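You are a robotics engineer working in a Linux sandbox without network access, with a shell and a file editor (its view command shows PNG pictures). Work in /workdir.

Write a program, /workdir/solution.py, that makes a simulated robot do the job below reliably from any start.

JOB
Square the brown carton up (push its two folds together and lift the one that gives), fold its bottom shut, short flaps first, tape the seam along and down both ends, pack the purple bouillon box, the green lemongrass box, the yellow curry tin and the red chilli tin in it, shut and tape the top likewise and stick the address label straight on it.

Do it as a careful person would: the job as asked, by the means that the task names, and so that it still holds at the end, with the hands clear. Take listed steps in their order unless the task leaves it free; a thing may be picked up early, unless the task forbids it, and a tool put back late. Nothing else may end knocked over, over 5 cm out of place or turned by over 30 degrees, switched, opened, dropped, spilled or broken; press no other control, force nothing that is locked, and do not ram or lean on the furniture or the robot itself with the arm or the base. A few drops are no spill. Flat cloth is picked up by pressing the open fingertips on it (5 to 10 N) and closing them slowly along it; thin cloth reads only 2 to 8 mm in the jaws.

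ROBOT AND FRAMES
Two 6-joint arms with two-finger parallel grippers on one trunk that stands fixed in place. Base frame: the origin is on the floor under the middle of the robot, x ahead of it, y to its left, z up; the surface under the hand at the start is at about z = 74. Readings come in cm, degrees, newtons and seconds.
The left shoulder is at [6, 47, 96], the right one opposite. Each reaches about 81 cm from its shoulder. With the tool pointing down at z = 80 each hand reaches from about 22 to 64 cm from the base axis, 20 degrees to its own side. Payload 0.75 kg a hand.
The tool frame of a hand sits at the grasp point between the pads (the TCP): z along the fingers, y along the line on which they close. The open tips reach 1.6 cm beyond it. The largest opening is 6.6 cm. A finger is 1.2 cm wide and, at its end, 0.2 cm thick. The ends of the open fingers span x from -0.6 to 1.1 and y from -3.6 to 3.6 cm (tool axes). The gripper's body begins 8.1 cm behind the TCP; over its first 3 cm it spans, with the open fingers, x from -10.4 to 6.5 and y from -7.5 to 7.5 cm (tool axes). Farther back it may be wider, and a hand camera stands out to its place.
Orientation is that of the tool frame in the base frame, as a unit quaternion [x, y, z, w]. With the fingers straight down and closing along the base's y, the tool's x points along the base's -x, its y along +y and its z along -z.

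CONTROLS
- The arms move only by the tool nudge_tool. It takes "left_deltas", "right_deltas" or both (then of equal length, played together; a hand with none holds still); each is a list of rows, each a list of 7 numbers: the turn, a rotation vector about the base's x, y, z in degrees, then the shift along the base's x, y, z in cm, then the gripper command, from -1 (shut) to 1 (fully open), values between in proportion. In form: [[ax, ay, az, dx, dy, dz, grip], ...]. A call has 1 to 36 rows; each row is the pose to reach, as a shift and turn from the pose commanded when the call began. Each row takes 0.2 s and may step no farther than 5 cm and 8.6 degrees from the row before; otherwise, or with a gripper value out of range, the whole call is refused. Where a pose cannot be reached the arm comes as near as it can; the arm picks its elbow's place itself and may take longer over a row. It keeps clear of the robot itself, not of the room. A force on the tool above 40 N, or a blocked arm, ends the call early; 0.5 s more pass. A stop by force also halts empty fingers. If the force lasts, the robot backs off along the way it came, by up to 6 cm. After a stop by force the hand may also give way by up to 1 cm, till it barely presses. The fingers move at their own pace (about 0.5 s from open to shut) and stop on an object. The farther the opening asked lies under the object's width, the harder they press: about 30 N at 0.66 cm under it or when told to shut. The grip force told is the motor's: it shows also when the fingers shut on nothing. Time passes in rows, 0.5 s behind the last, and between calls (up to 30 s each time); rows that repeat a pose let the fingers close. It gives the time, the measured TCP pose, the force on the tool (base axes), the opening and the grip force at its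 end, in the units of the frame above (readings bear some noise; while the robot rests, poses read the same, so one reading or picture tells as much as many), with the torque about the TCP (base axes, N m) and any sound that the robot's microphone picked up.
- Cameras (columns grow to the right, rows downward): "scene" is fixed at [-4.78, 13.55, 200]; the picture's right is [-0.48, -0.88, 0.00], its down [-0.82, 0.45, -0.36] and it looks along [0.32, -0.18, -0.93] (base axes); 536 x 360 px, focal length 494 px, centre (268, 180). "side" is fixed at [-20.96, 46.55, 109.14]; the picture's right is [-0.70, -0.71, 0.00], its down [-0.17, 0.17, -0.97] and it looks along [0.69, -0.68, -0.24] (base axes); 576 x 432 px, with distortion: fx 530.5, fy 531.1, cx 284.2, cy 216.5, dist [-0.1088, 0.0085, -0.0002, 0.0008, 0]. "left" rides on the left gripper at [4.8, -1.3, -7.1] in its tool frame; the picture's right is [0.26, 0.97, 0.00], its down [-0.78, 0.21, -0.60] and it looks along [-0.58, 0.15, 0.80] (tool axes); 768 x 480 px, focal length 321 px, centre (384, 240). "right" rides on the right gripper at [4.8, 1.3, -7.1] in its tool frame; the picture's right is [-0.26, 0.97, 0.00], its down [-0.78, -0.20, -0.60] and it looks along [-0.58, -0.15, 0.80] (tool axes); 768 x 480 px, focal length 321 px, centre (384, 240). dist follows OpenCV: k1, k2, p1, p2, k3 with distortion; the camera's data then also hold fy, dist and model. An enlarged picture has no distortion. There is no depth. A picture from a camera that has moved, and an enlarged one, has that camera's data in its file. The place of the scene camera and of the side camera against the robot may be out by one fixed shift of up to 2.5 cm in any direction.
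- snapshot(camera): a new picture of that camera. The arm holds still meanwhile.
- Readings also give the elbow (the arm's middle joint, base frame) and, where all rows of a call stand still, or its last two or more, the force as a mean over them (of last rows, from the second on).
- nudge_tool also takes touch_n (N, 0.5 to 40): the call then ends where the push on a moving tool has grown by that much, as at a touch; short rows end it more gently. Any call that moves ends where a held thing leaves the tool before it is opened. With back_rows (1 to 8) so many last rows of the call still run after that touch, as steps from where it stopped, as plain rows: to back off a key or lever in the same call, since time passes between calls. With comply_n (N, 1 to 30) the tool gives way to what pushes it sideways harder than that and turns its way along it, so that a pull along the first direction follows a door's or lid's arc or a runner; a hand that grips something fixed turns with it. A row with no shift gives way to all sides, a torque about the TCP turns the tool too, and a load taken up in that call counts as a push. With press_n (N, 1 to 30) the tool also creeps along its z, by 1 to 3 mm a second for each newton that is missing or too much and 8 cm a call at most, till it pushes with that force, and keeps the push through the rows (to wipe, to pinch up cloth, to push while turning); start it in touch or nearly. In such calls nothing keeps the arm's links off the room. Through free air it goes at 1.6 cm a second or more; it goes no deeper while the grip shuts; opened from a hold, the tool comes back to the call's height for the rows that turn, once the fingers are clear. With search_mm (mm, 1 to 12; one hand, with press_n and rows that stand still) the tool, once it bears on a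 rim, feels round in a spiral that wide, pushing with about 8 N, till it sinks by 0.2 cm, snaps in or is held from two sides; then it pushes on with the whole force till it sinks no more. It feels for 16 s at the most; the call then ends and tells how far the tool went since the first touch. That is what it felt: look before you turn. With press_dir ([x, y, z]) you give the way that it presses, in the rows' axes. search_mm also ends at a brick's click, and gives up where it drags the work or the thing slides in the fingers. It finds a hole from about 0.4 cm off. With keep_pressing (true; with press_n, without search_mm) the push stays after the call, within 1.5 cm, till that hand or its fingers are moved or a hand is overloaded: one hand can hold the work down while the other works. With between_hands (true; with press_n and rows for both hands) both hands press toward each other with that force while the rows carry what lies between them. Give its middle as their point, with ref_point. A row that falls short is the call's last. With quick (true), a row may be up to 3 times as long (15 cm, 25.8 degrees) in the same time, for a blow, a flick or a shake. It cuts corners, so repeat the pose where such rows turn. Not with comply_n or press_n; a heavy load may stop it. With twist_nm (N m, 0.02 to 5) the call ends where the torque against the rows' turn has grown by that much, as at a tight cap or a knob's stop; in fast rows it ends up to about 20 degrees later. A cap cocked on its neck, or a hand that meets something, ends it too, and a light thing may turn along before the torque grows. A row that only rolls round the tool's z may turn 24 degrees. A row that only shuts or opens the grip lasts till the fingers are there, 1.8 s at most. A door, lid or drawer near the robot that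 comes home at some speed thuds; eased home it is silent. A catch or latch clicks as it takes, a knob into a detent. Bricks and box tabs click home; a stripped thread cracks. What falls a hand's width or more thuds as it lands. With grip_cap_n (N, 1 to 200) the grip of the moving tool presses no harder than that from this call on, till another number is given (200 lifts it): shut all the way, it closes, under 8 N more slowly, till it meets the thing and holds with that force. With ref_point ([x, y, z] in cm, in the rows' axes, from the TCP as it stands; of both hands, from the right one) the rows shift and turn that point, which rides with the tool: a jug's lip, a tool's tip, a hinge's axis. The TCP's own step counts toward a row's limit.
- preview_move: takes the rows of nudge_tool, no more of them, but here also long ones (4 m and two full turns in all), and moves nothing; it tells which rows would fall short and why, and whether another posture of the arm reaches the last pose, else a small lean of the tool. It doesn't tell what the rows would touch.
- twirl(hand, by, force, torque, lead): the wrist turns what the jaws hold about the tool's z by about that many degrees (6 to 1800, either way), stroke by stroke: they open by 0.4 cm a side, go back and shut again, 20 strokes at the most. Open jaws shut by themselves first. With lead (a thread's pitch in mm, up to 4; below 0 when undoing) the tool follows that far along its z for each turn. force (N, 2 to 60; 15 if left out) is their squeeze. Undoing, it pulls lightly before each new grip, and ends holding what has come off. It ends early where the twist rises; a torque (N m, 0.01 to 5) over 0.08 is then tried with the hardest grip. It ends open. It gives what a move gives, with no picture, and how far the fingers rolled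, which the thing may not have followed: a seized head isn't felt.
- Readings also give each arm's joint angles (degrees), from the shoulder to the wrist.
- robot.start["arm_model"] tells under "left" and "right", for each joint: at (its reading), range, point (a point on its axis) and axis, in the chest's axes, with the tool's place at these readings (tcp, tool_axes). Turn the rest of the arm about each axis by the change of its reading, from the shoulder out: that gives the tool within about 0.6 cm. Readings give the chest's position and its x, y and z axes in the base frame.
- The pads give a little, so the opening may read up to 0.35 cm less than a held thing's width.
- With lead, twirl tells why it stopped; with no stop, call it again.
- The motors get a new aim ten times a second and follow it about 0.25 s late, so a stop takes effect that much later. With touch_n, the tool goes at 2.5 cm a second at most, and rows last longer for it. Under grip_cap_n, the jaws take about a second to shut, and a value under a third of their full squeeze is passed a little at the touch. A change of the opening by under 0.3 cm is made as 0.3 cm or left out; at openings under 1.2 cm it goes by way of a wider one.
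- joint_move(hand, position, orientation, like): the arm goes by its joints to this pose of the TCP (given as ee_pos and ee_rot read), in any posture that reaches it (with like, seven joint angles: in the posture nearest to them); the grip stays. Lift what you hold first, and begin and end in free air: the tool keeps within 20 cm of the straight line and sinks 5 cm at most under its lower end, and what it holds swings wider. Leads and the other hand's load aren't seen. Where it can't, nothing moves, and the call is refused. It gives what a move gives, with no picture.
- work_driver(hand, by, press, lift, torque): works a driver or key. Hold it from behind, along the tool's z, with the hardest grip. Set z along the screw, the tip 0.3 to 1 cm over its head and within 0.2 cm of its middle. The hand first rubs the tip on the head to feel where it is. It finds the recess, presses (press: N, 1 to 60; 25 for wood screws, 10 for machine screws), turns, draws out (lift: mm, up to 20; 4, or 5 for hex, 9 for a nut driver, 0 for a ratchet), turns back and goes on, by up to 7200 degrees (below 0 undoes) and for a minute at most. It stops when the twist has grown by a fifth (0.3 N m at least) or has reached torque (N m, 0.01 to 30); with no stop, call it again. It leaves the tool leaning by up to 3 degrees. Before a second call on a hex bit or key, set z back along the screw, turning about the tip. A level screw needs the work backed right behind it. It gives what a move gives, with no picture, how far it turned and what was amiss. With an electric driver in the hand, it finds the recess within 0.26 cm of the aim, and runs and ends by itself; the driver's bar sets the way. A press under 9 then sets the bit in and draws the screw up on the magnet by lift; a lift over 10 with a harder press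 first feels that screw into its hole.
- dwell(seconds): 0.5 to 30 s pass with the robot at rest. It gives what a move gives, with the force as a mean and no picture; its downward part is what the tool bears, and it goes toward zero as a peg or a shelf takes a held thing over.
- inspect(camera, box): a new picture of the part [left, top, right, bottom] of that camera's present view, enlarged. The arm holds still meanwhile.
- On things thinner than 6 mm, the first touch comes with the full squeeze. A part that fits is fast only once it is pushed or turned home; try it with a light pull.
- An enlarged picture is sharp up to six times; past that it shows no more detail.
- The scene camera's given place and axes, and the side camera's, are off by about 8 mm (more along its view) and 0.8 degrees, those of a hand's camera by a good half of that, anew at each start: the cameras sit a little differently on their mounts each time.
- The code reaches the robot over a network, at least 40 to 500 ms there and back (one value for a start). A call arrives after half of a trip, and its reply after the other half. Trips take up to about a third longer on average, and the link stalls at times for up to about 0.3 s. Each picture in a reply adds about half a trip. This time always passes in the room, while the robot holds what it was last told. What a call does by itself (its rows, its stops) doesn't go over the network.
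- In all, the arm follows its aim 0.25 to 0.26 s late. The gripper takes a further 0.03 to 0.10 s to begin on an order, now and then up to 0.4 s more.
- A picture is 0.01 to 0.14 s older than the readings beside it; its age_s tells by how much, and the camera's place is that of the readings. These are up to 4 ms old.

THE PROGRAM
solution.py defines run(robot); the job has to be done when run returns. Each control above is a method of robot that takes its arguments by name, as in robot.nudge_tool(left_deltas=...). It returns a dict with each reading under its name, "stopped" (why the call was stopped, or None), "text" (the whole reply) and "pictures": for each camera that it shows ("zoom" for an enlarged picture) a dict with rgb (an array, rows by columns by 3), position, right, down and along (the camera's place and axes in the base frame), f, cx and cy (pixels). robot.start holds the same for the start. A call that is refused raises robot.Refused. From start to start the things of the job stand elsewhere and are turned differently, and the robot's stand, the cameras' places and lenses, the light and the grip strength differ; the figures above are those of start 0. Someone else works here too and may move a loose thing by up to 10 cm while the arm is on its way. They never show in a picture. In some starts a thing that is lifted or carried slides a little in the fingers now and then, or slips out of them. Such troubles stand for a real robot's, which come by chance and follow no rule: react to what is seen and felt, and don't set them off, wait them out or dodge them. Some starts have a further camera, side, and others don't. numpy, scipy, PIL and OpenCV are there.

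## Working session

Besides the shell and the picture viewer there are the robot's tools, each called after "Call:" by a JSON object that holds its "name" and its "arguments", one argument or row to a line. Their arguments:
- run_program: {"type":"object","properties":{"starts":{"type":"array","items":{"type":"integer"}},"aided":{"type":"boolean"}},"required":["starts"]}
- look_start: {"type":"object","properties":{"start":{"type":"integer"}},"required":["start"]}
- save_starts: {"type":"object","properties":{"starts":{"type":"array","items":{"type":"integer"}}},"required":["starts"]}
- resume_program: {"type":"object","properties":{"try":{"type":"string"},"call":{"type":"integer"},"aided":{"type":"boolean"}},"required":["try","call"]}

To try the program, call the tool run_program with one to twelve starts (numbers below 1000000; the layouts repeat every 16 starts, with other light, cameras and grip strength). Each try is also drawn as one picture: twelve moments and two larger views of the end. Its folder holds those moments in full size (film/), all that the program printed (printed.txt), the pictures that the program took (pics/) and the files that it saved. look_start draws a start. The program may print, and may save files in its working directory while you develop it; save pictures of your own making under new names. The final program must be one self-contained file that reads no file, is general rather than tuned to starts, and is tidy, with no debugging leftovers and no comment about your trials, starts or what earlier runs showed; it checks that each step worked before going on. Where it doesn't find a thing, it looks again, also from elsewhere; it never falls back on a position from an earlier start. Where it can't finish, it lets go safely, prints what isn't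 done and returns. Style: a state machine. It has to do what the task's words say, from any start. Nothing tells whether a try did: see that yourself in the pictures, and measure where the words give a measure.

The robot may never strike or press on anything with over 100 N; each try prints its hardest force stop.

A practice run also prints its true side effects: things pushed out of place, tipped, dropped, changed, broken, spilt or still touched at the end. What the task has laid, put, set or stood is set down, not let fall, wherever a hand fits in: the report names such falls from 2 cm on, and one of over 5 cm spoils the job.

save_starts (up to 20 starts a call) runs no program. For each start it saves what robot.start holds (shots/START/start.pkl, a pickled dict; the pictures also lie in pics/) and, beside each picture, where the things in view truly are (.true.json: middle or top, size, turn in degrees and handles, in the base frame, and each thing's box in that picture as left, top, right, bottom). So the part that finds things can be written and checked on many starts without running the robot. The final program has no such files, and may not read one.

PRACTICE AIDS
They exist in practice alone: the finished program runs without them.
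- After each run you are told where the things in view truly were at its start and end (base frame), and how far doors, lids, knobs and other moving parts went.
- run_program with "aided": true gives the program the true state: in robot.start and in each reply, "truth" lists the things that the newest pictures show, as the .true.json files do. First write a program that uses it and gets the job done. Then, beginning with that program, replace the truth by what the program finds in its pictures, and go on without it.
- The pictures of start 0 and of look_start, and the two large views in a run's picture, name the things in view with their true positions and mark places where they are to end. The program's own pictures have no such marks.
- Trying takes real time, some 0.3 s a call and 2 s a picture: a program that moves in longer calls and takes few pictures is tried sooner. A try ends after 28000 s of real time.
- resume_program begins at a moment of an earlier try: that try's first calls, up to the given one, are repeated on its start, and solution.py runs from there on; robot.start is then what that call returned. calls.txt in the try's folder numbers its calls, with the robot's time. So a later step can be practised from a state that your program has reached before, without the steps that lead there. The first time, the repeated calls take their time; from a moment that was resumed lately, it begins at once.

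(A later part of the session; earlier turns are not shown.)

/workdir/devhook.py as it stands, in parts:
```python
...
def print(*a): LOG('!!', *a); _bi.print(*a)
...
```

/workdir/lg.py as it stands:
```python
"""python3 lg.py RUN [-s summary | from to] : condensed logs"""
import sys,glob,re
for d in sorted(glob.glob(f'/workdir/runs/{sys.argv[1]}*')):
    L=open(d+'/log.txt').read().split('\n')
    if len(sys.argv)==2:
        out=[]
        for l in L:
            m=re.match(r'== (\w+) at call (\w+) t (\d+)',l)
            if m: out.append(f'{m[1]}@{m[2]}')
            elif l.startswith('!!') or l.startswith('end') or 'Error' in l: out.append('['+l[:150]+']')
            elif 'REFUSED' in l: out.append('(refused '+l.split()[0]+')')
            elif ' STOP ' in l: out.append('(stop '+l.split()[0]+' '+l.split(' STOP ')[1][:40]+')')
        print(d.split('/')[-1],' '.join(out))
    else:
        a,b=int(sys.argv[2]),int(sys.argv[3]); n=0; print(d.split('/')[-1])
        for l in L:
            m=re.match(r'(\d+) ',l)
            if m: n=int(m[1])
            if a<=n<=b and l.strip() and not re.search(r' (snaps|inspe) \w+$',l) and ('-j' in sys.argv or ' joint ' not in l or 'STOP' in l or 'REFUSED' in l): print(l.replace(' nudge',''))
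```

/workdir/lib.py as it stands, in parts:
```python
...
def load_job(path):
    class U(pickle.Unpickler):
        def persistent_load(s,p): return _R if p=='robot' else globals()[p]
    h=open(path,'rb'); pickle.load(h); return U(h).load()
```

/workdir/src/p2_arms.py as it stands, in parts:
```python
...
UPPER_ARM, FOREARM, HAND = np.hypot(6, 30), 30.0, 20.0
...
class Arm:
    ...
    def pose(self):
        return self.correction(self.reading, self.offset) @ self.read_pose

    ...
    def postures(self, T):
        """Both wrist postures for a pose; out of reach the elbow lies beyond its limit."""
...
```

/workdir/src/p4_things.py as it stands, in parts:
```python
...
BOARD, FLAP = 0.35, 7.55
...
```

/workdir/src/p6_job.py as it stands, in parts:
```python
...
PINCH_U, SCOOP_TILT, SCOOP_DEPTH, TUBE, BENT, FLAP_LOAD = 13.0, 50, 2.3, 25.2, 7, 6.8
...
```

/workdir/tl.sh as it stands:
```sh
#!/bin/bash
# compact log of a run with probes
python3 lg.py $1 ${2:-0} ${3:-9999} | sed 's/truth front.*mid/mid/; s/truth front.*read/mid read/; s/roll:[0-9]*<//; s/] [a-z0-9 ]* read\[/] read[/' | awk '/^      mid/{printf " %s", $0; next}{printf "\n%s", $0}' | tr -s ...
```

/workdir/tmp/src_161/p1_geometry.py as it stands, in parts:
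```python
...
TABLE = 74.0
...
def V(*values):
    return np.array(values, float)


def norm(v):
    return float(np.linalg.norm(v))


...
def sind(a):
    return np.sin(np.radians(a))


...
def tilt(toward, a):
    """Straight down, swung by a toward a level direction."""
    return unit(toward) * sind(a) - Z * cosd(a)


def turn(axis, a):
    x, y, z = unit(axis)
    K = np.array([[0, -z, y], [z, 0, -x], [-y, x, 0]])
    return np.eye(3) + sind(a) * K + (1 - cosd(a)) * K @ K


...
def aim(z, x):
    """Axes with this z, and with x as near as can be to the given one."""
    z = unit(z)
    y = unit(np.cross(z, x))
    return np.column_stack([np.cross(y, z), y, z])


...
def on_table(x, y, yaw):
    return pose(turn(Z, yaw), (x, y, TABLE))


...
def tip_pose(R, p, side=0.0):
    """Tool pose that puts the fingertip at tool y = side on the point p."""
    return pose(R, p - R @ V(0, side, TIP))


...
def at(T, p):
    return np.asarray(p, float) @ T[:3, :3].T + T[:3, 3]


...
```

```bash
cd /workdir && cat src/p2_arms.py
```

```text
# ---------------------------------------------------------------------- arms

LIMITS = np.array([[-175, 175], [-104, 70], [24, 178], [-175, 175], [-105, 126], [-175, 175]], float)
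UPPER_ARM, FOREARM, HAND = np.hypot(6, 30), 30.0, 20.0
ELBOW_KINK = np.degrees(np.arctan2(6, 30))
TOOL_AXES = np.column_stack([-Z, Y, X])
PARKED, SIDE, FAR = V(-40, -25, 120, 0, 50, 0), 56, 58
FURNITURE = [block(np.eye(4), (-50, 150), (-150, 150), (0, TABLE)),
             block(np.eye(4), (-30, 19), (-150, 150), (0, 85)),
             block(np.eye(4), (19, 150), (-150, -SIDE), (0, 83)),
             block(np.eye(4), (19, 48), (36, 150), (0, 83)),
             block(np.eye(4), (48, 150), (40, 150), (0, 83))]


def hand_points(sign, width):
    """Points on the fingers, their rail, the wrist, the camera and its counterpart (tool frame)."""
    fingers = [(sx * (0.55 + 0.33 * d if d < 7 else 2.0), sy * (width / 2 + y), TIP - d)
               for d in (0, 1.5, 3, 4.5, 6.4, 8.5) for sx in (1, -1) for sy in (1, -1)
               for y in (0.07 * max(0, d - 1.5), min(2.6, 0.2 + 0.37 * d))]
    return np.vstack([fingers, grid((-3, 2.7), (-7.5, 7.5), (-11, -8.1), (3, 8, 2)), grid((-3.5, 2), (-2.5, 2.5), (-22, -11), (2, 2, 5)),
                      grid((4.3, 6.5), (-1.3 * sign - 1.2, -1.3 * sign + 1.2), (-9.5, -7)),
                      grid((-11.5, -5), (-2.3, 2.3), (-14, -9), (4, 3, 2))])


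class Arm:
    """One arm. All of its poses and joint angles are true ones: the readings plus the calibrated offsets."""

    def __init__(self, hands, side):
        self.hands, self.side, self.sign = hands, side, 1 if side == 'left' else -1
        self.shoulder = V(6, 47 * self.sign, 96)
        self.base = [block(pose(p=self.shoulder), (-11, 11), (-11, 11), (-30, 14), 11)]
        self.offset = np.zeros(6)
        self.shapes = [hand_points(self.sign, w) for w in range(8)]
        self.held = np.zeros((0, 3))
        self.jaws = OPEN
        # Per big joint: the way it last ran, its sag and dead band, and the doubt about those two.
        self.way = np.zeros(3)
        self.slack = np.array([[0, 0.12], [-0.5, 0.65], [-0.2, 0.38]])
        self.doubt = np.array([np.diag(d) for d in ((0.05, 0.005), (0.2, 0.05), (0.2, 0.03))])

    def read(self, reply):
        self.reading = np.delete(V(*reply[self.side + '_joint angles']), 2)
        self.read_pose = pose(Rotation.from_quat(reply[self.side + '_ee_rot']).as_matrix(), reply[self.side + '_ee_pos'])
        self.force = V(*reply[self.side + '_wrist_force'])
        self.moment = V(*reply[self.side + '_moment']) * 100
        self.width = reply[self.side + '_grip_width']

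    def resume(self):
        """Take the present pose as the commanded one, as the robot does after a stop."""
        self.command, self.goal, self.way = self.read_pose, self.pose, np.zeros(3)

    @property
    def q(self):
        return self.reading + self.offset

    @property
    def pose(self):
        return self.correction(self.reading, self.offset) @ self.read_pose

    @property
    def tip(self):
        return at(self.pose, (0, 0, TIP))

    @property
    def lag(self):
        return self.goal[:3, 3] - self.pose[:3, 3]

    def correction(self, reading, offset):
        return self.forward(reading + offset) @ inv(self.forward(reading))

    def chain(self, q):
        """Tool pose, elbow and wrist."""
        R = turn(Z, -self.sign * q[0]) @ turn(Y, q[1])
        elbow = self.shoulder + R @ V(6, 0, 30)
        R = R @ turn(Y, q[2] - 90)
        wrist = elbow + R[:, 0] * FOREARM
        R = R @ turn(X, -self.sign * q[3]) @ turn(Y, q[4]) @ turn(X, -self.sign * q[5])
        return pose(R @ TOOL_AXES, wrist + R[:, 0] * HAND), elbow, wrist

    def forward(self, q):
        return self.chain(q)[0]

    def postures(self, T):
        """Both wrist postures for a pose; out of reach the elbow lies beyond its limit."""
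        w = T[:3, 3] - HAND * T[:3, 2] - self.shoulder
        d = np.clip(norm(w), 5, UPPER_ARM + FOREARM - 0.02)
        corner = lambda a, b, c: np.degrees(np.arccos((a * a + b * b - c * c) / (2 * a * b)))
        q1 = bearing((w[2], np.hypot(w[0], w[1]))) - corner(UPPER_ARM, d, FOREARM) - ELBOW_KINK
        q2 = 180 - corner(UPPER_ARM, FOREARM, d) + ELBOW_KINK
        R = (turn(Z, bearing(w)) @ turn(Y, q1 + q2 - 90)).T @ T[:3, :3] @ TOOL_AXES.T
        bend = np.degrees(np.arccos(np.clip(R[0, 0], -1, 1)))
        return [V(-self.sign * bearing(w), q1, q2, -self.sign * bearing((-f * R[2, 0], f * R[1, 0])), f * bend,
                  -self.sign * bearing((f * R[0, 2], f * R[0, 1]))) for f in (1, -1)]

    def margin(self, q):
        """Degrees to the nearest joint limit or to the straight wrist."""
        q = q - self.offset
        return min((q - LIMITS[:, 0]).min(), (LIMITS[:, 1] - q).min(), abs(q[4]) - 6)

    def track(self, poses, q):
        """The joint angles that carry on from q through the poses."""
        out = []
        for T in poses:
            q = q + min((wrap(p - q) for p in self.postures(T)), key=lambda d: np.abs(d).sum())
            out.append(q)
        return out

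    def plan(self, path):
        """The margin and the first joint angles of the best posture for a path."""
        poses = dense(path)
        ways = [(min(map(self.margin, self.track(poses, q))), q) for q in self.postures(path[0])]
        return max(ways, key=lambda w: min(w[0], 10) - np.abs(w[1] - self.q).sum() / 200)

    def choose(self, options, path_of):
        """Of several options the one whose path is followed best."""
        def worth(option):
            path = path_of(option)
            margin, q = self.plan(path)
            room = distance(FURNITURE[1:], np.vstack([at(T, self.shapes[-1]) for T in path])).min()
            return min(margin, 12) + 4 * min(room - 1, 0) - np.abs(q - self.q).sum() / 100
        return max(options, key=worth)

    def look_pose(self, eye, target, up):
        """The tool pose that sets the camera at eye, looking at target."""
        R = aim(target - eye, up) @ aim(V(-0.58, 0.15 * self.sign, 0.8), X).T
        return pose(R, eye - R @ V(4.8, -1.3 * self.sign, -7.1))

    def body(self, q, width=None):
        """Points on the arm and on what it holds, and their radii."""
        T, elbow, wrist = self.chain(q)
        t = np.linspace(0, 1, 8)[:, None]
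        links = np.vstack([wrist + t * (elbow - wrist), wrist + t[:3] * (T[:3, 3] - wrist), elbow + t[:5] * (self.shoulder - elbow)])
        hand = np.vstack([self.shapes[int(np.clip(round(self.width if width is None else width), 0, 7))], self.held])
        return np.vstack([at(T, hand), links]), np.r_[np.zeros(len(hand)), np.full(len(links), 3.5)]

    def lead(self, path):
        """Commands that carry the joints through their dead band onto the wanted poses."""
        track, out = self.track([self.goal] + path, self.q), []
        for before, q in zip(track, track[1:]):
            self.way = np.clip(self.way + (q - before)[:3] / 0.08, -1, 1)
            T = self.forward(q - self.offset + np.r_[self.slack[:, 0] + self.slack[:, 1] * self.way, 0, 0, 0])
            last = out[-1] if out else self.command
            out.append(blend(last, T, 1 / max(1, *gap(last, T) / (4.9, 8.4))))
        return out

    def learn(self, before):
        """Update sag and dead band from where a free move came to rest."""
        now = self.postures(self.read_pose)[0]
        miss = self.postures(self.command)[0] - now
        for j in range(3):
            h = V(1, self.way[j])
            error = miss[j] - h @ self.slack[j]
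            if abs(h[1]) == 1 and (self.reading[j] - before[j]) * h[1] > 0.3 and abs(error) < 1.2:
                P = self.doubt[j] + np.diag([0.02, 0.0005])
                gain = P @ h / (h @ P @ h + 0.04)
                self.slack[j] += gain * error
                self.doubt[j] = P - np.outer(gain, h @ P)

    def play(self, path, jaws, **how):
        self.hands.play({self: path}, {self: jaws}, **how)

    def move(self, path, jaws=None, **how):
        self.hands.move({self: path}, {} if jaws is None else {self: jaws}, **how)

    def shift(self, d, **how):
        self.move(shifted(self.goal, d), **how)

    def grip(self, jaws, hold=1, **how):
        self.move(self.goal, jaws, hold=hold, loaded=True, **how)

    def settle(self, T, times=2):
        """Correct the goal until the hand truly stands at T."""
        for _ in range(times):
            error = T[:3, 3] - self.pose[:3, 3]
            if norm(error) > 0.12:
                self.shift(0.8 * error, loaded=True)

    def feel(self, d, most, step=0.35):
        """Step along d until the hand stays behind; gives its pose at the touch."""
        behind = np.clip(self.lag @ d, -0.2, 0.2)
        for _ in range(int(most / step) + 1):
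            last = self.pose[:3, 3]
            self.shift(d * step, loaded=True)
            if (self.pose[:3, 3] - last) @ d < step / 2 and (self.lag @ d - behind > 0.45 or -self.force @ d > 11):
                return self.pose
        raise Trouble('felt nothing where a surface should be')

    def swing(self, q, splits=2):
        """Go to a posture by the joints, in shorter legs if the robot refuses; tells whether it got there.
        A nearly straight arm reads a brisk start as a great force, so it is first bent slowly."""
        if self.q[2] < 43 < q[2] and self.q[4] * q[4] > 0:
            share = min(1, (50 - self.q[2]) / (q[2] - self.q[2]))
            self.move([self.forward(self.q + (q - self.q) * share * k / 5) for k in range(1, 6)], cm=2.5, loaded=True)
        T, like = self.forward(q - self.offset), np.insert(q - self.offset, 2, 0)
        try:
            reply = self.hands.call('joint_move', hand=self.side, position=T[:3, 3].tolist(), like=like.tolist(),
                                    orientation=Rotation.from_matrix(T[:3, :3]).as_quat().tolist())
        except self.hands.robot.Refused:
            return splits > 0 and all(self.swing(x, splits - 1) for x in ((self.q + q) / 2, q))
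        self.resume()
        self.doubt[:, 0, 0] += (0.02, 0.4, 0.2)
        if reply['stopped']:
            raise Trouble(reply['stopped'])
        self.command = T
        return True

    def travel(self, q):
        if not any(all(self.swing(x) for x in self.hands.route(self, q, detour=k > 0)) for k in range(5)):
            raise Trouble(f'the {self.side} arm found no way')

    def goto(self, path):
        """Go to the first pose of a path, clear of everything, in a posture that can follow the rest."""
        margin, q = self.plan(path)
        if margin < 0:
            raise Trouble(f'out of the {self.side} arm\'s reach')
        self.travel(q)


class Hands:
    """Both arms, and the obstacles that they keep clear of."""

    def __init__(self, robot):
        self.robot, self.obstacles, self.rng = robot, {}, np.random.default_rng(1)
        self.arms = self.left, self.right = Arm(self, 'left'), Arm(self, 'right')
        for arm in self.arms:
            arm.read(robot.start)
            arm.resume()

    def call(self, name, **args):
        reply = getattr(self.robot, name)(**args)
        for arm in self.arms:
            if arm.side + '_ee_pos' in reply:
                arm.read(reply)
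        return reply

    def play(self, paths, jaws=None, loaded=False, carrying=False, **options):
        """One row per pose. loaded: the hands bear on something. carrying: losing a held thing is trouble."""
        n = max(map(len, paths.values()))
        padded = lambda rows: (list(rows) + [rows[-1]] * n)[:n]
        paths = {arm: padded(path) for arm, path in paths.items()}
        jaws = {arm: padded(np.atleast_1d((jaws or {}).get(arm, arm.jaws))) for arm in paths}
        first, restarts, heard = 0, 0, ''
        while first < n:
            last, rows, before = min(n, first + 36), {}, {arm: arm.reading for arm in paths}
            for arm, path in paths.items():
                C, led = arm.command, arm.lead(path[first:last])
                rows[arm.side + '_deltas'] = [
                    np.r_[rotvec(T[:3, :3] @ C[:3, :3].T), T[:3, 3] - C[:3, 3], np.clip(2 * w / OPEN - 1, -1, 1)].tolist()
                    for T, w in zip(led, jaws[arm][first:last])]
                arm.command, arm.goal, arm.jaws = led[-1], path[last - 1], jaws[arm][last - 1]
            reply = self.call('nudge_tool', **rows, **options)
            stopped, heard = reply['stopped'], heard + str(reply.get('heard'))
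            for arm in paths:
                if stopped or 'short' in reply['text']:
                    arm.resume()
                elif not loaded:
                    arm.learn(before[arm])
            if stopped:
                if carrying or 'held thing' not in stopped:
                    raise Trouble(stopped)
                restarts += 1
                if restarts > 2:
                    break
                last = min(range(first, last), key=lambda i: sum(gap(paths[arm][i], arm.pose) @ (1, 0.25) for arm in paths))
            first = last
        self.heard = heard

    def move(self, goals, jaws=None, cm=3.0, deg=6.5, hold=1, **how):
        """Straight through each hand's waypoints, all hands in step."""
        goals = {arm: [arm.goal] + (g if isinstance(g, list) else [g]) for arm, g in goals.items()}
        for arm in jaws or {}:
            goals.setdefault(arm, [arm.goal, arm.goal])
        paths = {arm: [] for arm in goals}
        for i in range(max(map(len, goals.values())) - 1):
            legs = {arm: (g[min(i, len(g) - 1)], g[min(i + 1, len(g) - 1)]) for arm, g in goals.items()}
            n = max(steps_between(A, B, cm, deg) for A, B in legs.values())
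            for arm, (A, B) in legs.items():
                paths[arm] += [blend(A, B, (k + 1) / n) for k in range(n)]
        self.play({arm: path + path[-1:] * hold for arm, path in paths.items()}, jaws, **how)

    def blocks(self, skip=()):
        return [b for name, blocks in self.obstacles.items() if name not in skip for b in blocks]

    def room(self, arm, q, blocks=None, width=None):
        """Clearance of a posture from the furniture, the arm's own base and the blocks (by default all things)."""
        points, radii = arm.body(q, width)
        things = FURNITURE + (self.blocks() if blocks is None else blocks)
        return min((distance(things, points) - radii).min(), distance(arm.base, points[radii == 0]).min())

    def allows(self, arm, path, blocks=None, width=None, room=0.35):
        """Whether an arm can follow a path and has room at its waypoints."""
        if max(norm(T[:3, 3] - HAND * T[:3, 2] - arm.shoulder) for T in path) > UPPER_ARM + FOREARM - 1:
            return False
        margin, q = arm.plan(path)
        return margin > 4 and all(self.room(arm, x, blocks, width) > room for x in arm.track(path, q))

    def route(self, arm, b, detour, want=3.0):
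        """Joint waypoints to the posture b that keep clear of everything, the other arm and the back of the table included."""
        other = self.left if arm is self.right else self.right
        peer, peer_radii = (x[::2] for x in other.body(other.q))
        a, rng = arm.q, self.rng

        def room(q):
            points, radii = arm.body(q)
            apart = np.linalg.norm(points[::2, None] - peer, axis=2) - radii[::2, None] - peer_radii
            return min(self.room(arm, q), apart.min() - 2)

        def clear(p, q, room_p, room_q, want=want):
            A, B = arm.forward(p)[:3, 3], arm.forward(q)[:3, 3]
            n = int(np.abs((q - p) * (1, 1, 1, 0.4, 0.5, 0.3)).max() / 3) + 2
            for t in sorted(np.arange(1, n) / n, key=lambda t: abs(t - 0.5)):
                x = p + (q - p) * t
                P = arm.forward(x)[:3, 3]
                if P[2] < min(A[2], B[2]) - 4 or norm(P - A - (B - A) * t) > 16:
                    return False
                if room(x) < min(want, room_p - 0.3 + 8 * t, room_q - 0.3 + 8 * (1 - t)):
                    return False
            return True

        ends = room(a), room(b)
        if not detour and clear(a, b, *ends):
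            return [b]
        trees = [[a]], [[b]]
        for tree, q, end in zip(trees, (a, b), ends):
            T = arm.forward(q)
            for lean in [unit(arm.shoulder - T[:3, 3]) / 4] + [heading(angle) / 2 for angle in range(0, 360, 45)]:
                for z in (8, 16) if end < want + 2 and len(tree) == 1 else ():
                    x = arm.track([shifted(T, (Z + lean) * z)], q)[0]
                    if arm.margin(x) > 4 and x[2] > 45 and room(x) > want and clear(q, x, end, 9, min(want, end - 0.2)):
                        tree.append([q, x])
        for k in range(1200):
            x = a + (b - a) * rng.uniform() + rng.normal(0, (14, 12, 14, 20, 20, 20)) * (0.5 + k % 400 / 150) - (8, 12, 0, 0, 0, 0)
            if arm.margin(x) < 4 or x[2] < 55 or x[0] > 85 or arm.forward(x)[0, 3] > FAR or room(x) < want + 0.5:
                continue
            links = []
            for tree, end in zip(trees, ends):
                near = sorted(tree[1:], key=lambda way: np.abs(way[-1] - x).sum())[:3]
                links.append(next((way for way in tree[:1] + near if clear(way[-1], x, end if len(way) == 1 else 9, 9)), None))
            if all(links):
                return links[0][1:] + [x] + links[1][::-1]
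            for tree, way in zip(trees, links):
                if way:
                    tree.append(way + [x])
        raise Trouble(f'no free way for the {arm.side} arm')
```

```bash
cd /workdir && cat src/p5_bench.py
```

```text
# ----------------------------------------------------------------- the bench

LEEWAY = 0.35


class Bench:
    """What is known of the table: finds the things and moves the goods about."""

    def __init__(self, robot):
        self.hands = Hands(robot)
        self.eyes = Eyes(self.hands)
        self.left, self.right = self.hands.arms
        self.goods, self.flat, self.gun, self.label = new_things()
        self.packed, self.failed, self.doubted, self.box = [], [], [], None
        self.edge, self.border, self.work = None, None, None
        self.put_back, self.leeway = None, LEEWAY

    @property
    def loose(self):
        return [good for good in self.goods if good not in self.packed]

    def note(self, thing):
        self.hands.obstacles[thing.name] = thing.blocks()

    def park(self, *arms):
        for arm in arms:
            if np.abs(arm.reading - PARKED).max() > 5:
                arm.travel(PARKED + arm.offset)

    def peek(self, arm, target, sides):
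        """A hand camera's picture of a point, from one of the offsets in sides."""
        poses = [arm.look_pose(target + side, target, heading(a) + Z / 5) for side in sides for a in range(0, 360, 30)]
        poses = [T for T in poses if self.hands.allows(arm, [T], room=3)]
        if not poses:
            raise Trouble('no place to look from')
        arm.goto([arm.choose(poses, lambda T: [T])])
        return self.eyes.hand(arm)

    def look_over(self, spot, arms, close=False):
        """The nearest hand's picture of a spot on the table: a wide one, or a close one from as straight above as the hand gets."""
        target = V(*spot[:2], TABLE)
        arm = min(arms, key=lambda arm: norm(arm.shoulder - target))
        back = (arm.shoulder - target) * (1, 1, 0)
        height, shorts = (27, V(0, 3) + max(0, norm(back) - 60)) if close else (38, (10, 18, 26))
        arm.grip(OPEN, hold=0)
        view = self.peek(arm, target, [unit(back) * d + Z * height for d in shorts])
        self.park(arm)
        return view

    def views(self, region, arms):
        """Pictures of a region: from the scene camera, again with the free arms out of its way, then from their cameras."""
        yield self.eyes.scene()
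        self.park(*arms)
        yield self.eyes.scene()
        x0, x1, y0, y1 = region
        for u, v in ((0.4, 0.35), (0.5, 0.55), (0.35, 0.8), (0.6, 0.2), (0.7, 0.8)):
            yield self.look_over((x0 + u * (x1 - x0), y0 + v * (y1 - y0)), arms)

    def confirm(self, thing, view, place):
        """Measure a thing that a picture suggests at a place."""
        if place is None:
            return False
        close = view if view.arm else self.eyes.scene(at(thing.posed(place), thing.solids))
        if thing.fit([close], place, 1.0):
            self.note(thing)
            return True
        return False

    def locate(self, things, arms):
        """Find things. One that no picture shows clearly, being half hidden or in shade, is sought again from close above
        its last place and the places that the pictures suggest."""
        hints = {thing: [thing.place] for thing in things}
        for view in self.views(np.array([thing.region for thing in things]).mean(0), arms):
            for thing, places in list(hints.items()):
                places.append(thing.seek(view))
                if self.confirm(thing, view, places[-1]):
                    del hints[thing]
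            if not hints:
                return
        for thing, places in hints.items():
            views = (self.look_over(place, arms, close=True) for place in places if place is not None)
            if not any(self.confirm(thing, view, thing.seek(view)) for view in views):
                raise Trouble(f'did not find the {thing.name}')

    def sight(self, thing, arm):
        """A last look with the hand that is about to take a thing. A box that was shifted along its length still matches
        at its sides, so more of its rim must be found; less will do where a thing was doubted and then found again."""
        doubts = sum(norm(spot - thing.place[:2]) < 1 for spot in self.doubted)
        more = 0.13 * ((thing in self.goods and not thing.round) - min(doubts, 2))
        views, how = [self.eyes.hand(arm)], (thing.place, 0.6, 10, more)
        if not (thing.fit(views, *how) or thing.fit(views + [self.eyes.scene(thing.points)], *how)):
            self.doubted.append(thing.place[:2])
            raise Trouble(f'the {thing.name} is not where it was')
        self.note(thing)

    def see_box(self, *arms, needed=True):
        """Fit the carton to the scene camera's picture and to those of the given hands; gives the pictures."""
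        views = [self.eyes.scene(self.box.points)] + [self.eyes.hand(arm) for arm in arms]
        found = self.box.fit(views, 0.68 if needed else 0.58)
        if needed and not (found or self.box.fit([self.eyes.scene()] + views, 0.52, wide=True)):
            raise Trouble('the carton does not look as it should')
        self.note(self.box)
        return views

    # Moving the goods

    def grasps(self, good, arm, place, kinds, blocks=None):
        """The grasps (tool poses in the thing's frame) by which an arm can take a good at a place, but none that has failed twice."""
        for kind in kinds:
            for side in good.sides(20):
                K = good.grasp(side, *kind)
                T = on_table(*place) @ K
                if sum(a is arm and (gap(T, F) < (1.5, 30)).all() for a, F in self.failed) < 2 and self.can_hold(good, arm, T, blocks):
                    yield K

    def can_hold(self, good, arm, T, blocks=None):
        return self.hands.allows(arm, [shifted(T, Z * 6), T], blocks or self.hands.blocks([good.name]), good.width + 1.7, self.leeway)

    def packing_grasps(self, good, place, blocks=None):
        return self.grasps(good, self.right, place, [(30, 0), (18, 0)] if good.round else [(8, 0.7), (0, 2), (14, 0)], blocks)

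    def moving_grasps(self, good, arm, place, blocks=None):
        kinds = [(15, 0), (30, 0), (-15, 0), (-28, 0)] if good.round else [(0, 0), (15, 0), (0, 2), (28, 1), (-15, 0), (0, 0, 14), (0, 0, -14)]
        if self.leeway < LEEWAY:
            kinds += [(37, 0), (42, 0), (48, 0)] if good.round else [(40, 1)] + [(lean, 0, roll) for lean in (0, 20) for roll in (24, -24)]
        return self.grasps(good, arm, place, kinds, blocks)

    def packable(self, good, place, blocks=None):
        return next(self.packing_grasps(good, place, blocks), None) is not None

    def later_blocks(self):
        """What will stand on the table, apart from the goods, while the carton is packed."""
        box = self.box
        if not (box and box.upright):
            box = Box(self.work + Y, 90, True)
            box.flaps[[FRONT, BACK]] = -28
        return box.blocks() + self.gun.blocks() + self.label.blocks()

    def gettable(self, good, place):
        blocks = self.later_blocks()
        return self.packable(good, place, blocks) or next(self.moving_grasps(good, self.left, place, blocks), None) is not None

    def free_places(self, good, keep_clear):
        """Places on the table with room for a good, the nearest first."""
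        blocks, places = self.hands.blocks([good.name]), []
        for x in np.arange(self.edge + 2.5, 60, 1.5):
            for y in np.arange(-30, 22, 1.5):
                for yaw in [0] if good.round else range(0, 180, 15):
                    hull = at(on_table(x, y, yaw), good.hull[good.hull[:, 2] == 0] + Z)
                    if hull[:, 0].min() > self.edge - 0.5 and hull[:, 0].max() < 62 and hull[:, 1].max() < self.border:
                        room = min(distance(blocks, hull).min(), distance(keep_clear, hull).min() + 1.2)
                        if room > 1.5:
                            places.append((norm(good.place[:2] - (x, y)) - 2.5 * min(room, 4), x, y, yaw))
        return [V(*place[1:]) for place in sorted(places)]

    def plan_move(self, good, keep_clear, suits):
        """Arm, grasp and goal for moving a good to a place that suits, or None."""
        grasps = [(arm, K) for arm in self.hands.arms for K in self.moving_grasps(good, arm, good.place)]
        places = self.free_places(good, keep_clear) if grasps else []
        for spare, place in [(spare, place) for spare in (0.7, 0.2) for place in places]:
            if all(suits(place + spare * d) for d in (Y, X, -Y, -X, 0)):
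                for arm, K in grasps:
                    for yaw in sorted(good.sides(40), key=lambda yaw: abs(wrap(place[2] + yaw - good.place[2]))):
                        if self.can_hold(good, arm, on_table(*place + (0, 0, yaw)) @ K):
                            return arm, K, place + (0, 0, yaw)
        return None

    def take(self, good, arm, K):
        other = self.left if arm is self.right else self.right
        self.park(other)
        arm.grip(min(OPEN, good.width + 1.7), hold=0)
        arm.goto([shifted(good.pose @ K, Z * 6), good.pose @ K])
        arm.move(shifted(good.pose @ K, Z * 4.5))
        self.sight(good, arm)
        T = good.pose @ K
        arm.move(shifted(T, Z * 4))
        arm.settle(shifted(T, Z * 4))
        self.failed.append((arm, T))
        for z in (1.3, 0):
            lag = arm.lag[2]
            arm.shift(Z * (T[2, 3] + z - arm.pose[2, 3]), cm=1.0, loaded=True)
            if arm.lag[2] < min(lag, 0) - 0.75 and arm.pose[2, 3] - T[2, 3] > 1:
                raise Trouble(f'the hand has met something over the {good.name}')
        arm.grip(0, hold=3, grip_cap_n=22 if good.round else 12)
        if abs(arm.width - good.width) > 0.8:
            raise Trouble(f'missed the {good.name}')
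        self.failed.clear()
        K = inv(good.pose) @ arm.pose
        arm.held, origin = at(inv(K), good.hull), good.place
        self.put_back = lambda: self.set_down(good, arm, K, origin)
        del self.hands.obstacles[good.name]
        arm.shift(Z * 6, cm=2, carrying=True)

    def check_grip(self, good, arm):
        if abs(arm.width - good.width) > 0.8:
            self.put_back = None
            raise Trouble(f'lost the {good.name}')

    def release(self, good, arm):
        self.put_back, arm.held = None, np.zeros((0, 3))
        arm.grip(min(OPEN, good.width + 0.8), grip_cap_n=200)

    def set_down(self, good, arm, K, place):
        self.check_grip(good, arm)
        T = on_table(*place) @ K
        arm.goto([shifted(T, Z * 6), T])
        self.check_grip(good, arm)
        arm.move([shifted(T, Z * 1.5), shifted(T, Z * 0.7), T], cm=1.5, loaded=True, carrying=True)
        self.release(good, arm)
        good.place = place
        self.note(good)
        arm.shift(Z * 7, loaded=True)

    def move_good(self, good, arm, K, place):
        self.take(good, arm, K)
        self.set_down(good, arm, K, place)
        self.park(arm)

    def move_aside(self, good, keep_clear):
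        """Take a good out of the way, to a place from which it can be packed later."""
        later = self.later_blocks() + self.hands.blocks([good.name, 'carton'])
        plan = good is self.loose[0] and self.plan_move(good, keep_clear, lambda place: self.packable(good, place, later))
        plan = plan or self.plan_move(good, keep_clear, lambda place: self.gettable(good, place))
        if plan:
            self.move_good(good, *plan)
        return bool(plan)

    def bring_in_reach(self, good):
        """Move a good to where the right hand can take it, or else one that blocks this: aside, or first into that hand's reach.
        Failing that, slide the carton away from it."""
        keep_clear = self.box.blocks()
        hand_over = lambda good: self.plan_move(good, keep_clear, lambda place: self.packable(good, place))
        for blockers in (group for n in range(4) for group in combinations(self.loose[1:], n)):
            for other in blockers:
                del self.hands.obstacles[other.name]
            plan = hand_over(good)
            for other in blockers:
                self.note(other)
            if not plan:
                continue
            if not blockers:
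                return self.move_good(good, *plan)
            wanted = [block(on_table(*place), (-7.5, 7.5), (-6, 6), (0, 5)) for place in (plan[2], good.place)]
            if any(self.move_aside(other, keep_clear + wanted) for other in blockers):
                return None
            for other in blockers:
                plan = not self.packable(other, other.place) and hand_over(other)
                if plan:
                    return self.move_good(other, *plan)
        goal = self.box_place_away_from(good)
        if norm(goal[:2] - self.box.state[:2]) > 2.5:
            return self.slide_box(goal)
        self.no_plan(f'no way to get at the {good.name}')

    def box_place_away_from(self, good):
        others, now = self.hands.blocks(['carton']), self.box.state[:3]
        foot = lambda place: at(on_table(*place), grid((-11.5, 11.5), (-8, 8), (1, 1), (9, 7, 1)))
        way = lambda place: np.vstack([foot(now + (place - now) * t) for t in (0.5, 1)])
        places = [self.work + (x, y, a) for x in range(-4, 7, 2) for y in range(-10, 1, 2) for a in (-20, -10, 0, 10)]
        free = [place for place in places if foot(place)[:, 0].min() > self.edge - 1 and distance(others, way(place)).min() > 1]
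        return max([now] + free, key=lambda place: min(distance(good.blocks(), foot(place)).min(), 10) - norm(place - now) / 20)

    def no_plan(self, why):
        """Give up for now; the next attempt makes do with less room round the hand and with awkward grasps."""
        self.leeway = max(0.0, self.leeway - 0.2)
        raise Trouble(why)
```

```bash
cd /workdir && ls runs/165_start175 | head -30; sed -n 138,156p runs/165_start175/calls.txt | cut -c1-700; grep -n "^14[0-9] \|^15[0-7] " runs/165_start175/log.txt | cut -c1-420
```

```text
box_149.pkl
box_150.pkl
box_159.pkl
box_168.pkl
box_177.pkl
box_186.pkl
box_195.pkl
calls.txt
f067_020_0.jpg
f069_021_0.jpg
f070_022_0.jpg
f071_023_0.jpg
f072_024_0.jpg
f073_025_0.jpg
f075_026_0.jpg
f077_027_0.jpg
f078_028_0.jpg
f079_029_0.jpg
f080_030_0.jpg
f081_031_0.jpg
f084_032_0.jpg
f093_033_0.jpg
f095_034_0.jpg
f096_035_0.jpg
f097_036_0.jpg
f098_037_0.jpg
f099_038_0.jpg
f102_039_0.jpg
f109_040_0.jpg
f149_041_0.jpg
138 205.4 s nudge_tool
139 206.7 s nudge_tool
140 209.7 s nudge_tool
141 212.7 s nudge_tool
142 214.6 s nudge_tool
143 216.3 s joint_move
144 219.1 s joint_move
145 223.9 s nudge_tool
146 225.6 s joint_move
147 227.8 s nudge_tool
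148 230.0 s joint_move
149 230.2 s inspect
150 230.6 s inspect
151 232.8 s nudge_tool
152 233.0 s inspect
153 233.3 s snapshot
154 233.7 s snapshot
155 234.9 s nudge_tool
156 236.0 s nudge_tool
194:140 210s square:1633 nudge L11 tip[17 8 101.3] lag[0.1 -0.1 -0.1] a1 F[2 -7 -4] w0.00 R11 tip[44 -8.2 95.6] lag[-0.1 0.2 -0.2] a1 F[-3 -7 5] w0.26
195:141 213s square:1634 nudge R2 tip[43.8 -8.4 96.4] lag[0 0.4 -1 ] a1 F[-1 -1 1] w4.06
196:142 215s square:1635 nudge R6 tip[44.8 -6.8 101.8] lag[-1.6 -1.8 0.3] a15 F[0 0 -5] w4.06
197:143 216s park:1115<square:1638 joint L0 tip[25.9 13.8 104.8] q[60 -20 154 3 -42 -38]
198:144 219s park:1115<square:1638 joint L0 tip[33.5 69.6 104.8] q[-39 -24 121 -0 48 -3]
199:145 224s park:1115<square:1638 nudge R20 tip[52.7 -39.9 122.7] lag[-1.4 -0.5 -0.2] a7 F[2 0 -5] w4.06
200:146 226s park:1115<square:1638 joint R0 tip[40.4 -59.4 133.4] q[-26 18 1 14 127 2]
201:147 228s park:1115<square:1638 nudge R6 tip[41.4 -63.8 130.6] lag[1.1 -2.5 -3.1] a6 F[-1 -1 -0] w4.06
202:148 230s park:1115<square:1638 joint R0 tip[42.8 -68 126.7] q[-33 27 1 8 127 3]
203:149 230s see_box:1185<square:1639 inspe scene
207:150 230s see_box:1185<short_flaps:1709 inspe scene
210:151 233s pinch_flap:1655<short_flaps:1712 nudge R1 tip[42.8 -68.1 126.7] lag[0 0.1 0 ] a0 F[-2 1 -2] w5.04 STOP stopped in row 1 (right hand): the arm was blocked; the commanded pose is now the measured one
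212:152 233s inspe scene
213:153 233s snaps left
214:154 233s snaps right
217:155 235s clear:1399<let_go:1414 nudge R2 tip[42.6 -67.9 127.4] lag[0.2 -0.2 -0.7] a1 F[3 -2 8] w6.60
218:156 236s clear:1399<let_go:1414 nudge L2 tip[33.5 69.6 105.2] lag[0.1 0.1 0 ] a0 F[4 4 1] w2.50
219:157 238s park:1115<let_go:1414 nudge R6 tip[42.8 -70.4 126.9] lag[-0.1 -0.9 -3.3] a3 F[3 -2 11] w6.60
```

```bash
cd /workdir && ls runs/165_start175/job_* && cat lib.py | head -40 && cat > tmp/e175.py <<'EOF'
from lib import *
import glob
f=sorted(glob.glob('runs/165_start175/job_*square*'))[0]
job=load_job(f)
r=job.right
print('offset',r.offset.round(1),'work',job.work,'depth',job.depth,'slack',r.slack.round(2))
tip_level = TABLE + TUBE - job.depth
back = pose(turn(Z, -45), (40.3, -13, TABLE + 7))
held = lambda T: T @ tip_pose(aim(tilt(-Y, BENT), X), V(0, (FLAP - job.depth) * sind(BENT), tip_level - TABLE))
down = on_table(*job.work) @ pose(p=(-2, 6.8, 0))
print(r.reading)
for n,T in (('back',held(back)),('down',held(down)),('up',down @ tip_pose(aim(tilt(Y, 20), X), Z * (TUBE + 3)))):
    print(n,[ (q-r.offset).round(0) for q in r.postures(T)])
EOF
PYTHONPATH=.:$PYTHONPATH python3 tmp/e175.py; ./tl.sh 165_start175 120 141 200
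```

```text
runs/165_start175/job_115.5_make_room.pkl
runs/165_start175/job_115.5_stand_up.pkl
runs/165_start175/job_172.9_square.pkl
runs/165_start175/job_230.0_short_flaps.pkl
runs/165_start175/job_240.2_short_flaps.pkl
runs/165_start175/job_250.2_short_flaps.pkl
runs/165_start175/job_260.1_short_flaps.pkl
runs/165_start175/job_270.3_short_flaps.pkl
runs/165_start175/job_280.2_short_flaps.pkl
runs/165_start175/job_5.5_calibrate.pkl
runs/165_start175/job_93.7_make_room.pkl
runs/165_start175/job_93.7_take_stock.pkl
"""exec the parts into one namespace: from lib import *"""
import glob,os,sys,pickle,json,time
for _f in sorted(glob.glob('/workdir/src/p*.py')): exec(compile(open(_f).read(),_f,'exec'),globals())
np.set_printoptions(precision=2,suppress=True,linewidth=170)
def load_pic(path):
    p=json.load(open(path.replace('.png','.json'))); p={k:(np.array(v,float) if isinstance(v,list) else v) for k,v in p.items()}
    p['rgb']=cv2.imread(path)[...,::-1].copy(); return p
def drawn(view,solids,colour=None):
    im=np.ascontiguousarray(view.rgb[...,::-1]); S=view.local(np.array(solids))
    for uv,W in view.outlines(S).values(): cv2.polylines(im,[np.round(uv*8).astype(np.int32)],True,(255,200,0),1,cv2.LINE_AA,3)
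    r=colour and view.rim(S)
    if r:
        st=np.maximum(r[4],.9); f,g,h=find_edges(view.tint(colour),view.hidden(colour),r[2],r[3]*st[:,None],5); hit=g&(np.abs(f*st/r[4])<2.5)
        for p,a,b in zip(r[2],hit,h):
            if a or not b: cv2.circle(im,tuple(np.round(p).astype(int).tolist()),2,(0,255,0) if a else (0,0,255),-1)
    return im
class _R:
    start={}; Refused=KeyError
def load_job(path):
    class U(pickle.Unpickler):
        def persistent_load(s,p): return _R if p=='robot' else globals()[p]
    h=open(path,'rb'); pickle.load(h); return U(h).load()
offset [-0.7  0.  -0.1  0.9 -0.1 -1.7] work [ 40.  -14.5 -46. ] depth 3.7252105452052717 slack [[-0.04  0.12]
 [-1.18  0.65]
 [-0.4   0.38]]
[ 31.7  29.5  64.7   2.   90.2 -51.9]
back [array([ 45.,  35.,  42.,  -1., 110., -89.]), array([  45.,   35.,   42.,  179., -110.,   91.])]
down [array([ 46.,  57.,  14.,  -1., 116., -86.]), array([  46.,   57.,   14., -181., -116.,   94.])]
up [array([ 47.,  21.,  67.,  -2.,  71., -86.]), array([ 47.,  21.,  67., 178., -71.,  94.])]

165_start175
122 163s stand_up:1595 R21 tip[42.8 -20.7 88.8] lag[0.2 -0.1 -0.2] a1 F[-1 0 -5] w0.26
123 166s stand_up:1599 R12 tip[47 -21.3 99.8] lag[-0.1 0.1 0.1] a1 F[-10 -6 -6] w0.26
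124 168s stand_up:1600 R4 tip[46.8 -21.2 98.1] lag[0.1 0.1 -0.4] a0 F[10 8 6] w0.26
125 170s stand_up:1601 R2 tip[46.8 -21.2 98.1] lag[0.1 0 -0.4] a0 F[-4 -1 -2] w1.46
126 171s stand_up:1602 R5 tip[46.9 -21.1 95.6] lag[-0.1 -0 -0.2] a0 F[2 2 2] w1.46
127 173s stand_up:1603 R3 tip[46.8 -21.2 95.5] lag[0.1 0.1 -0 ] a0 F[-6 -4 2] w0.26
== square at call 127 t 173 cpu 7
128 176s square:1616 R11 tip[40.7 -12.8 102.3] lag[-0.1 0.1 0.2] a0 F[-10 -10 -7] w0.26
129 177s square:1623 L1 tip[33.6 69.6 105.2] lag[0.2 0 0.1] a0 F[2 2 1] w0.00
132 183s square:1625 L5 tip[27 2.5 97.5] lag[0.2 -0.3 -0.3] a0 F[1 -0 -0] w0.00
133 190s square:1628 L28 tip[34.1 -18.5 96.6] lag[2.6 1.2 0.6] a3 F[-7 13 2] w0.00
134 192s square:1629 L8 tip[22.7 -10.3 96.8] lag[0.3 0.1 0.3] a1 F[2 -9 -4] w0.00
135 196s square:1628 L18 tip[34 -18.6 96.9] lag[2.8 1.2 0.3] a3 F[-6 12 3] w0.00
136 199s square:1629 L8 tip[22.8 -10.1 96.6] lag[0.2 -0 0.5] a1 F[1 -8 -6] w0.00
137 203s square:1628 L18 tip[33.9 -18.6 96.8] lag[2.8 1.2 0.4] a3 F[-5 11 2] w0.00
138 205s square:1629 L8 tip[22.6 -10.3 96.8] lag[0.4 0.1 0.3] a1 F[1 -8 -4] w0.00
139 207s square:1631 L3 tip[19.9 -6.3 96.9] lag[0.2 0.2 0.2] a1 F[1 -7 -5] w0.00
140 210s square:1633 L11 tip[17 8 101.3] lag[0.1 -0.1 -0.1] a1 F[2 -7 -4] w0.00 R11 tip[44 -8.2 95.6] lag[-0.1 0.2 -0.2] a1 F[-3 -7 5] w0.26
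141 213s square:1634 R2 tip[43.8 -8.4 96.4] lag[0 0.4 -1 ] a1 F[-1 -1 1] w4.06
```

```bash
cd /workdir && cat > tmp/e175.py <<'EOF'
from lib import *
import glob
for d in sorted(glob.glob('runs/16[45]_start*')):
    fs=sorted(glob.glob(d+'/job_*square*'))
    if not fs: continue
    job=load_job(fs[0]); r=job.right
    tip_level = TABLE + TUBE - job.depth
    held = lambda T,b: T @ tip_pose(aim(tilt(-Y, b), X), V(0, (FLAP - job.depth) * sind(b), tip_level - TABLE))
    down = on_table(*job.work) @ pose(p=(-2, 6.8, 0))
    print(d,round(job.depth,2),job.work[0].round(1),[(b,round(norm(at(held(down,b),(0,0,-HAND))-r.shoulder),1),round(r.postures(held(down,b))[0][2])) for b in (7,4,2,0)])
EOF
PYTHONPATH=.:$PYTHONPATH python3 tmp/e175.py; cat build.py | head -80
```

```text
runs/164_start1019 3.69 40.0 [(7, 60.7, 14), (4, 59.5, 33), (2, 58.7, 40), (0, 57.9, 46)]
runs/164_start1022 3.72 40.0 [(7, 60.7, 14), (4, 59.5, 33), (2, 58.7, 40), (0, 57.8, 46)]
runs/164_start1039 3.53 40.0 [(7, 60.8, 14), (4, 59.6, 33), (2, 58.7, 40), (0, 57.9, 46)]
runs/164_start1045 3.75 40.0 [(7, 60.7, 14), (4, 59.5, 33), (2, 58.7, 40), (0, 57.8, 46)]
runs/164_start1059 3.32 40.0 [(7, 60.9, 14), (4, 59.6, 32), (2, 58.8, 39), (0, 58.0, 45)]
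runs/164_start1069 3.82 40.0 [(7, 60.6, 14), (4, 59.4, 34), (2, 58.6, 41), (0, 57.8, 46)]
runs/164_start1076 3.88 40.0 [(7, 60.6, 14), (4, 59.4, 34), (2, 58.6, 41), (0, 57.8, 46)]
runs/164_start1082 3.74 40.0 [(7, 60.7, 14), (4, 59.5, 33), (2, 58.7, 40), (0, 57.8, 46)]
runs/164_start1086 3.67 40.0 [(7, 60.7, 14), (4, 59.5, 33), (2, 58.7, 40), (0, 57.9, 46)]
runs/164_start1095 3.76 40.0 [(7, 60.7, 14), (4, 59.5, 34), (2, 58.6, 40), (0, 57.8, 46)]
runs/164_start1096 3.56 40.0 [(7, 60.8, 14), (4, 59.5, 33), (2, 58.7, 40), (0, 57.9, 46)]
runs/164_start1129 3.68 40.0 [(7, 60.7, 14), (4, 59.5, 33), (2, 58.7, 40), (0, 57.9, 46)]
runs/165_start173 3.66 40.0 [(7, 60.7, 14), (4, 59.5, 33), (2, 58.7, 40), (0, 57.9, 46)]
runs/165_start174 3.79 40.0 [(7, 60.6, 14), (4, 59.4, 34), (2, 58.6, 41), (0, 57.8, 46)]
runs/165_start175 3.73 40.0 [(7, 60.7, 14), (4, 59.5, 33), (2, 58.7, 40), (0, 57.8, 46)]
runs/165_start176 3.66 40.0 [(7, 60.7, 14), (4, 59.5, 33), (2, 58.7, 40), (0, 57.9, 46)]
runs/165_start177 3.82 40.0 [(7, 60.6, 14), (4, 59.4, 34), (2, 58.6, 41), (0, 57.8, 46)]
runs/165_start178 3.69 40.0 [(7, 60.7, 14), (4, 59.5, 33), (2, 58.7, 40), (0, 57.9, 46)]
runs/165_start179 3.19 40.0 [(7, 60.9, 14), (4, 59.7, 31), (2, 58.9, 39), (0, 58.0, 45)]
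runs/165_start181 3.82 40.0 [(7, 60.6, 14), (4, 59.4, 34), (2, 58.6, 41), (0, 57.8, 46)]
runs/165_start184 3.91 40.0 [(7, 60.6, 14), (4, 59.4, 34), (2, 58.6, 41), (0, 57.8, 46)]
runs/165_start185 3.79 40.0 [(7, 60.6, 14), (4, 59.4, 34), (2, 58.6, 41), (0, 57.8, 46)]
runs/165_start189 3.73 40.0 [(7, 60.7, 14), (4, 59.5, 33), (2, 58.7, 40), (0, 57.8, 46)]
"""python3 build.py [final | key=value ...]"""
import sys,glob,re
src=''.join(open(f).read() for f in sorted(glob.glob('/workdir/src/p*.py')))
if sys.argv[1:]!=['final']:
    DEV={}
    for a in sys.argv[1:]:
        k,v=a.split('=',1)
        try: DEV[k]=eval(v) if k!='fix' else v
        except (NameError,SyntaxError): DEV[k]=v
    job=src[src.index('class Job(Bench)'):]
    states=sorted(n for n in set(re.findall(r"'(\w+)'",job)) if f'    def {n}(self):' in job)
    extra=open(f'/workdir/tmp/{DEV["x"]}.py').read()+'\nJob.experiment=experiment\n' if 'x' in DEV else ''
    if extra: states.append('experiment'); DEV['then']='experiment'
    src+='\n'+extra+f'\n\nDEV = {DEV!r}\nDEV_STATES = {states!r}\n'+open('/workdir/devhook.py').read()
    print(DEV,len(states),'states')
compile(src,'solution.py','exec'); open('/workdir/solution.py','w').write(src)
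import runpy,os; os.chdir('/workdir/tmp'); runpy.run_path('/workdir/solution.py')
```

```bash
cd /workdir && grep '^!!\|^==' runs/165_start183/log.txt | head -12; grep '^!!\|^==' runs/165_start185/log.txt | tail -22;  grep '^!!\|^==' runs/165_start176/log.txt | tail -22
```

```text
== survey at call None t 0 cpu 0
== calibrate at call 2 t 5 cpu 1
== take_stock at call 63 t 80 cpu 4
== make_room at call 63 t 80 cpu 5
== make_room at call 100 t 117 cpu 11
== make_room at call 127 t 147 cpu 13
== make_room at call 143 t 163 cpu 14
!! make_room: the yellow curry tin is not where it was
== make_room at call 165 t 179 cpu 15
== make_room at call 191 t 207 cpu 17
== make_room at call 217 t 234 cpu 18
== make_room at call 243 t 262 cpu 19
!! pack: the green lemongrass box is not where it was
== pack at call 418 t 774 cpu 74
== pack at call 444 t 816 cpu 77
== pack at call 479 t 867 cpu 78
!! pack: no way to get at the green lemongrass box
== pack at call 492 t 879 cpu 78
!! pack: stopped in row 4 (left hand): the held thing left the tool; the commanded pose is now the measured one
!! while letting go: lost the green lemongrass box
!! while letting go: lost the green lemongrass box
== pack at call 516 t 913 cpu 81
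!! pack: stopped in row 4 (left hand): the held thing left the tool; the commanded pose is now the measured one
!! while letting go: lost the green lemongrass box
!! while letting go: lost the green lemongrass box
== pack at call 540 t 947 cpu 83
!! pack: the green lemongrass box is not where it was
== pack at call 559 t 971 cpu 86
!! pack: stopped in row 3 (left hand): the held thing left the tool; the commanded pose is now the measured one
!! while letting go: lost the green lemongrass box
!! while letting go: lost the green lemongrass box
== pack at call 582 t 1005 cpu 88
!! pack: no way to get at the green lemongrass box
!! Not done: pack the goods, fold its top, tape its top, stick the label on.
== find_gun at call 434 t 685 cpu 31
== check_tape at call 435 t 687 cpu 32
== turn_over at call 447 t 701 cpu 33
== open_top at call 460 t 728 cpu 33
== pack at call 496 t 782 cpu 35
== pack at call 521 t 812 cpu 38
== pack at call 554 t 853 cpu 38
== pack at call 576 t 882 cpu 41
== pack at call 609 t 926 cpu 42
== pack at call 637 t 961 cpu 43
== pack at call 669 t 999 cpu 44
== short_flaps at call 699 t 1036 cpu 45
== long_flaps at call 739 t 1098 cpu 47
== fetch_gun at call 761 t 1132 cpu 47
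== hang_gun at call 772 t 1151 cpu 49
== tape at call 776 t 1155 cpu 49
== return_gun at call 809 t 1210 cpu 50
== find_gun at call 822 t 1239 cpu 50
== check_tape at call 823 t 1242 cpu 51
== stick_label at call 837 t 1259 cpu 51
== check_label at call 867 t 1310 cpu 52
!! Not done: put the gun back.
```

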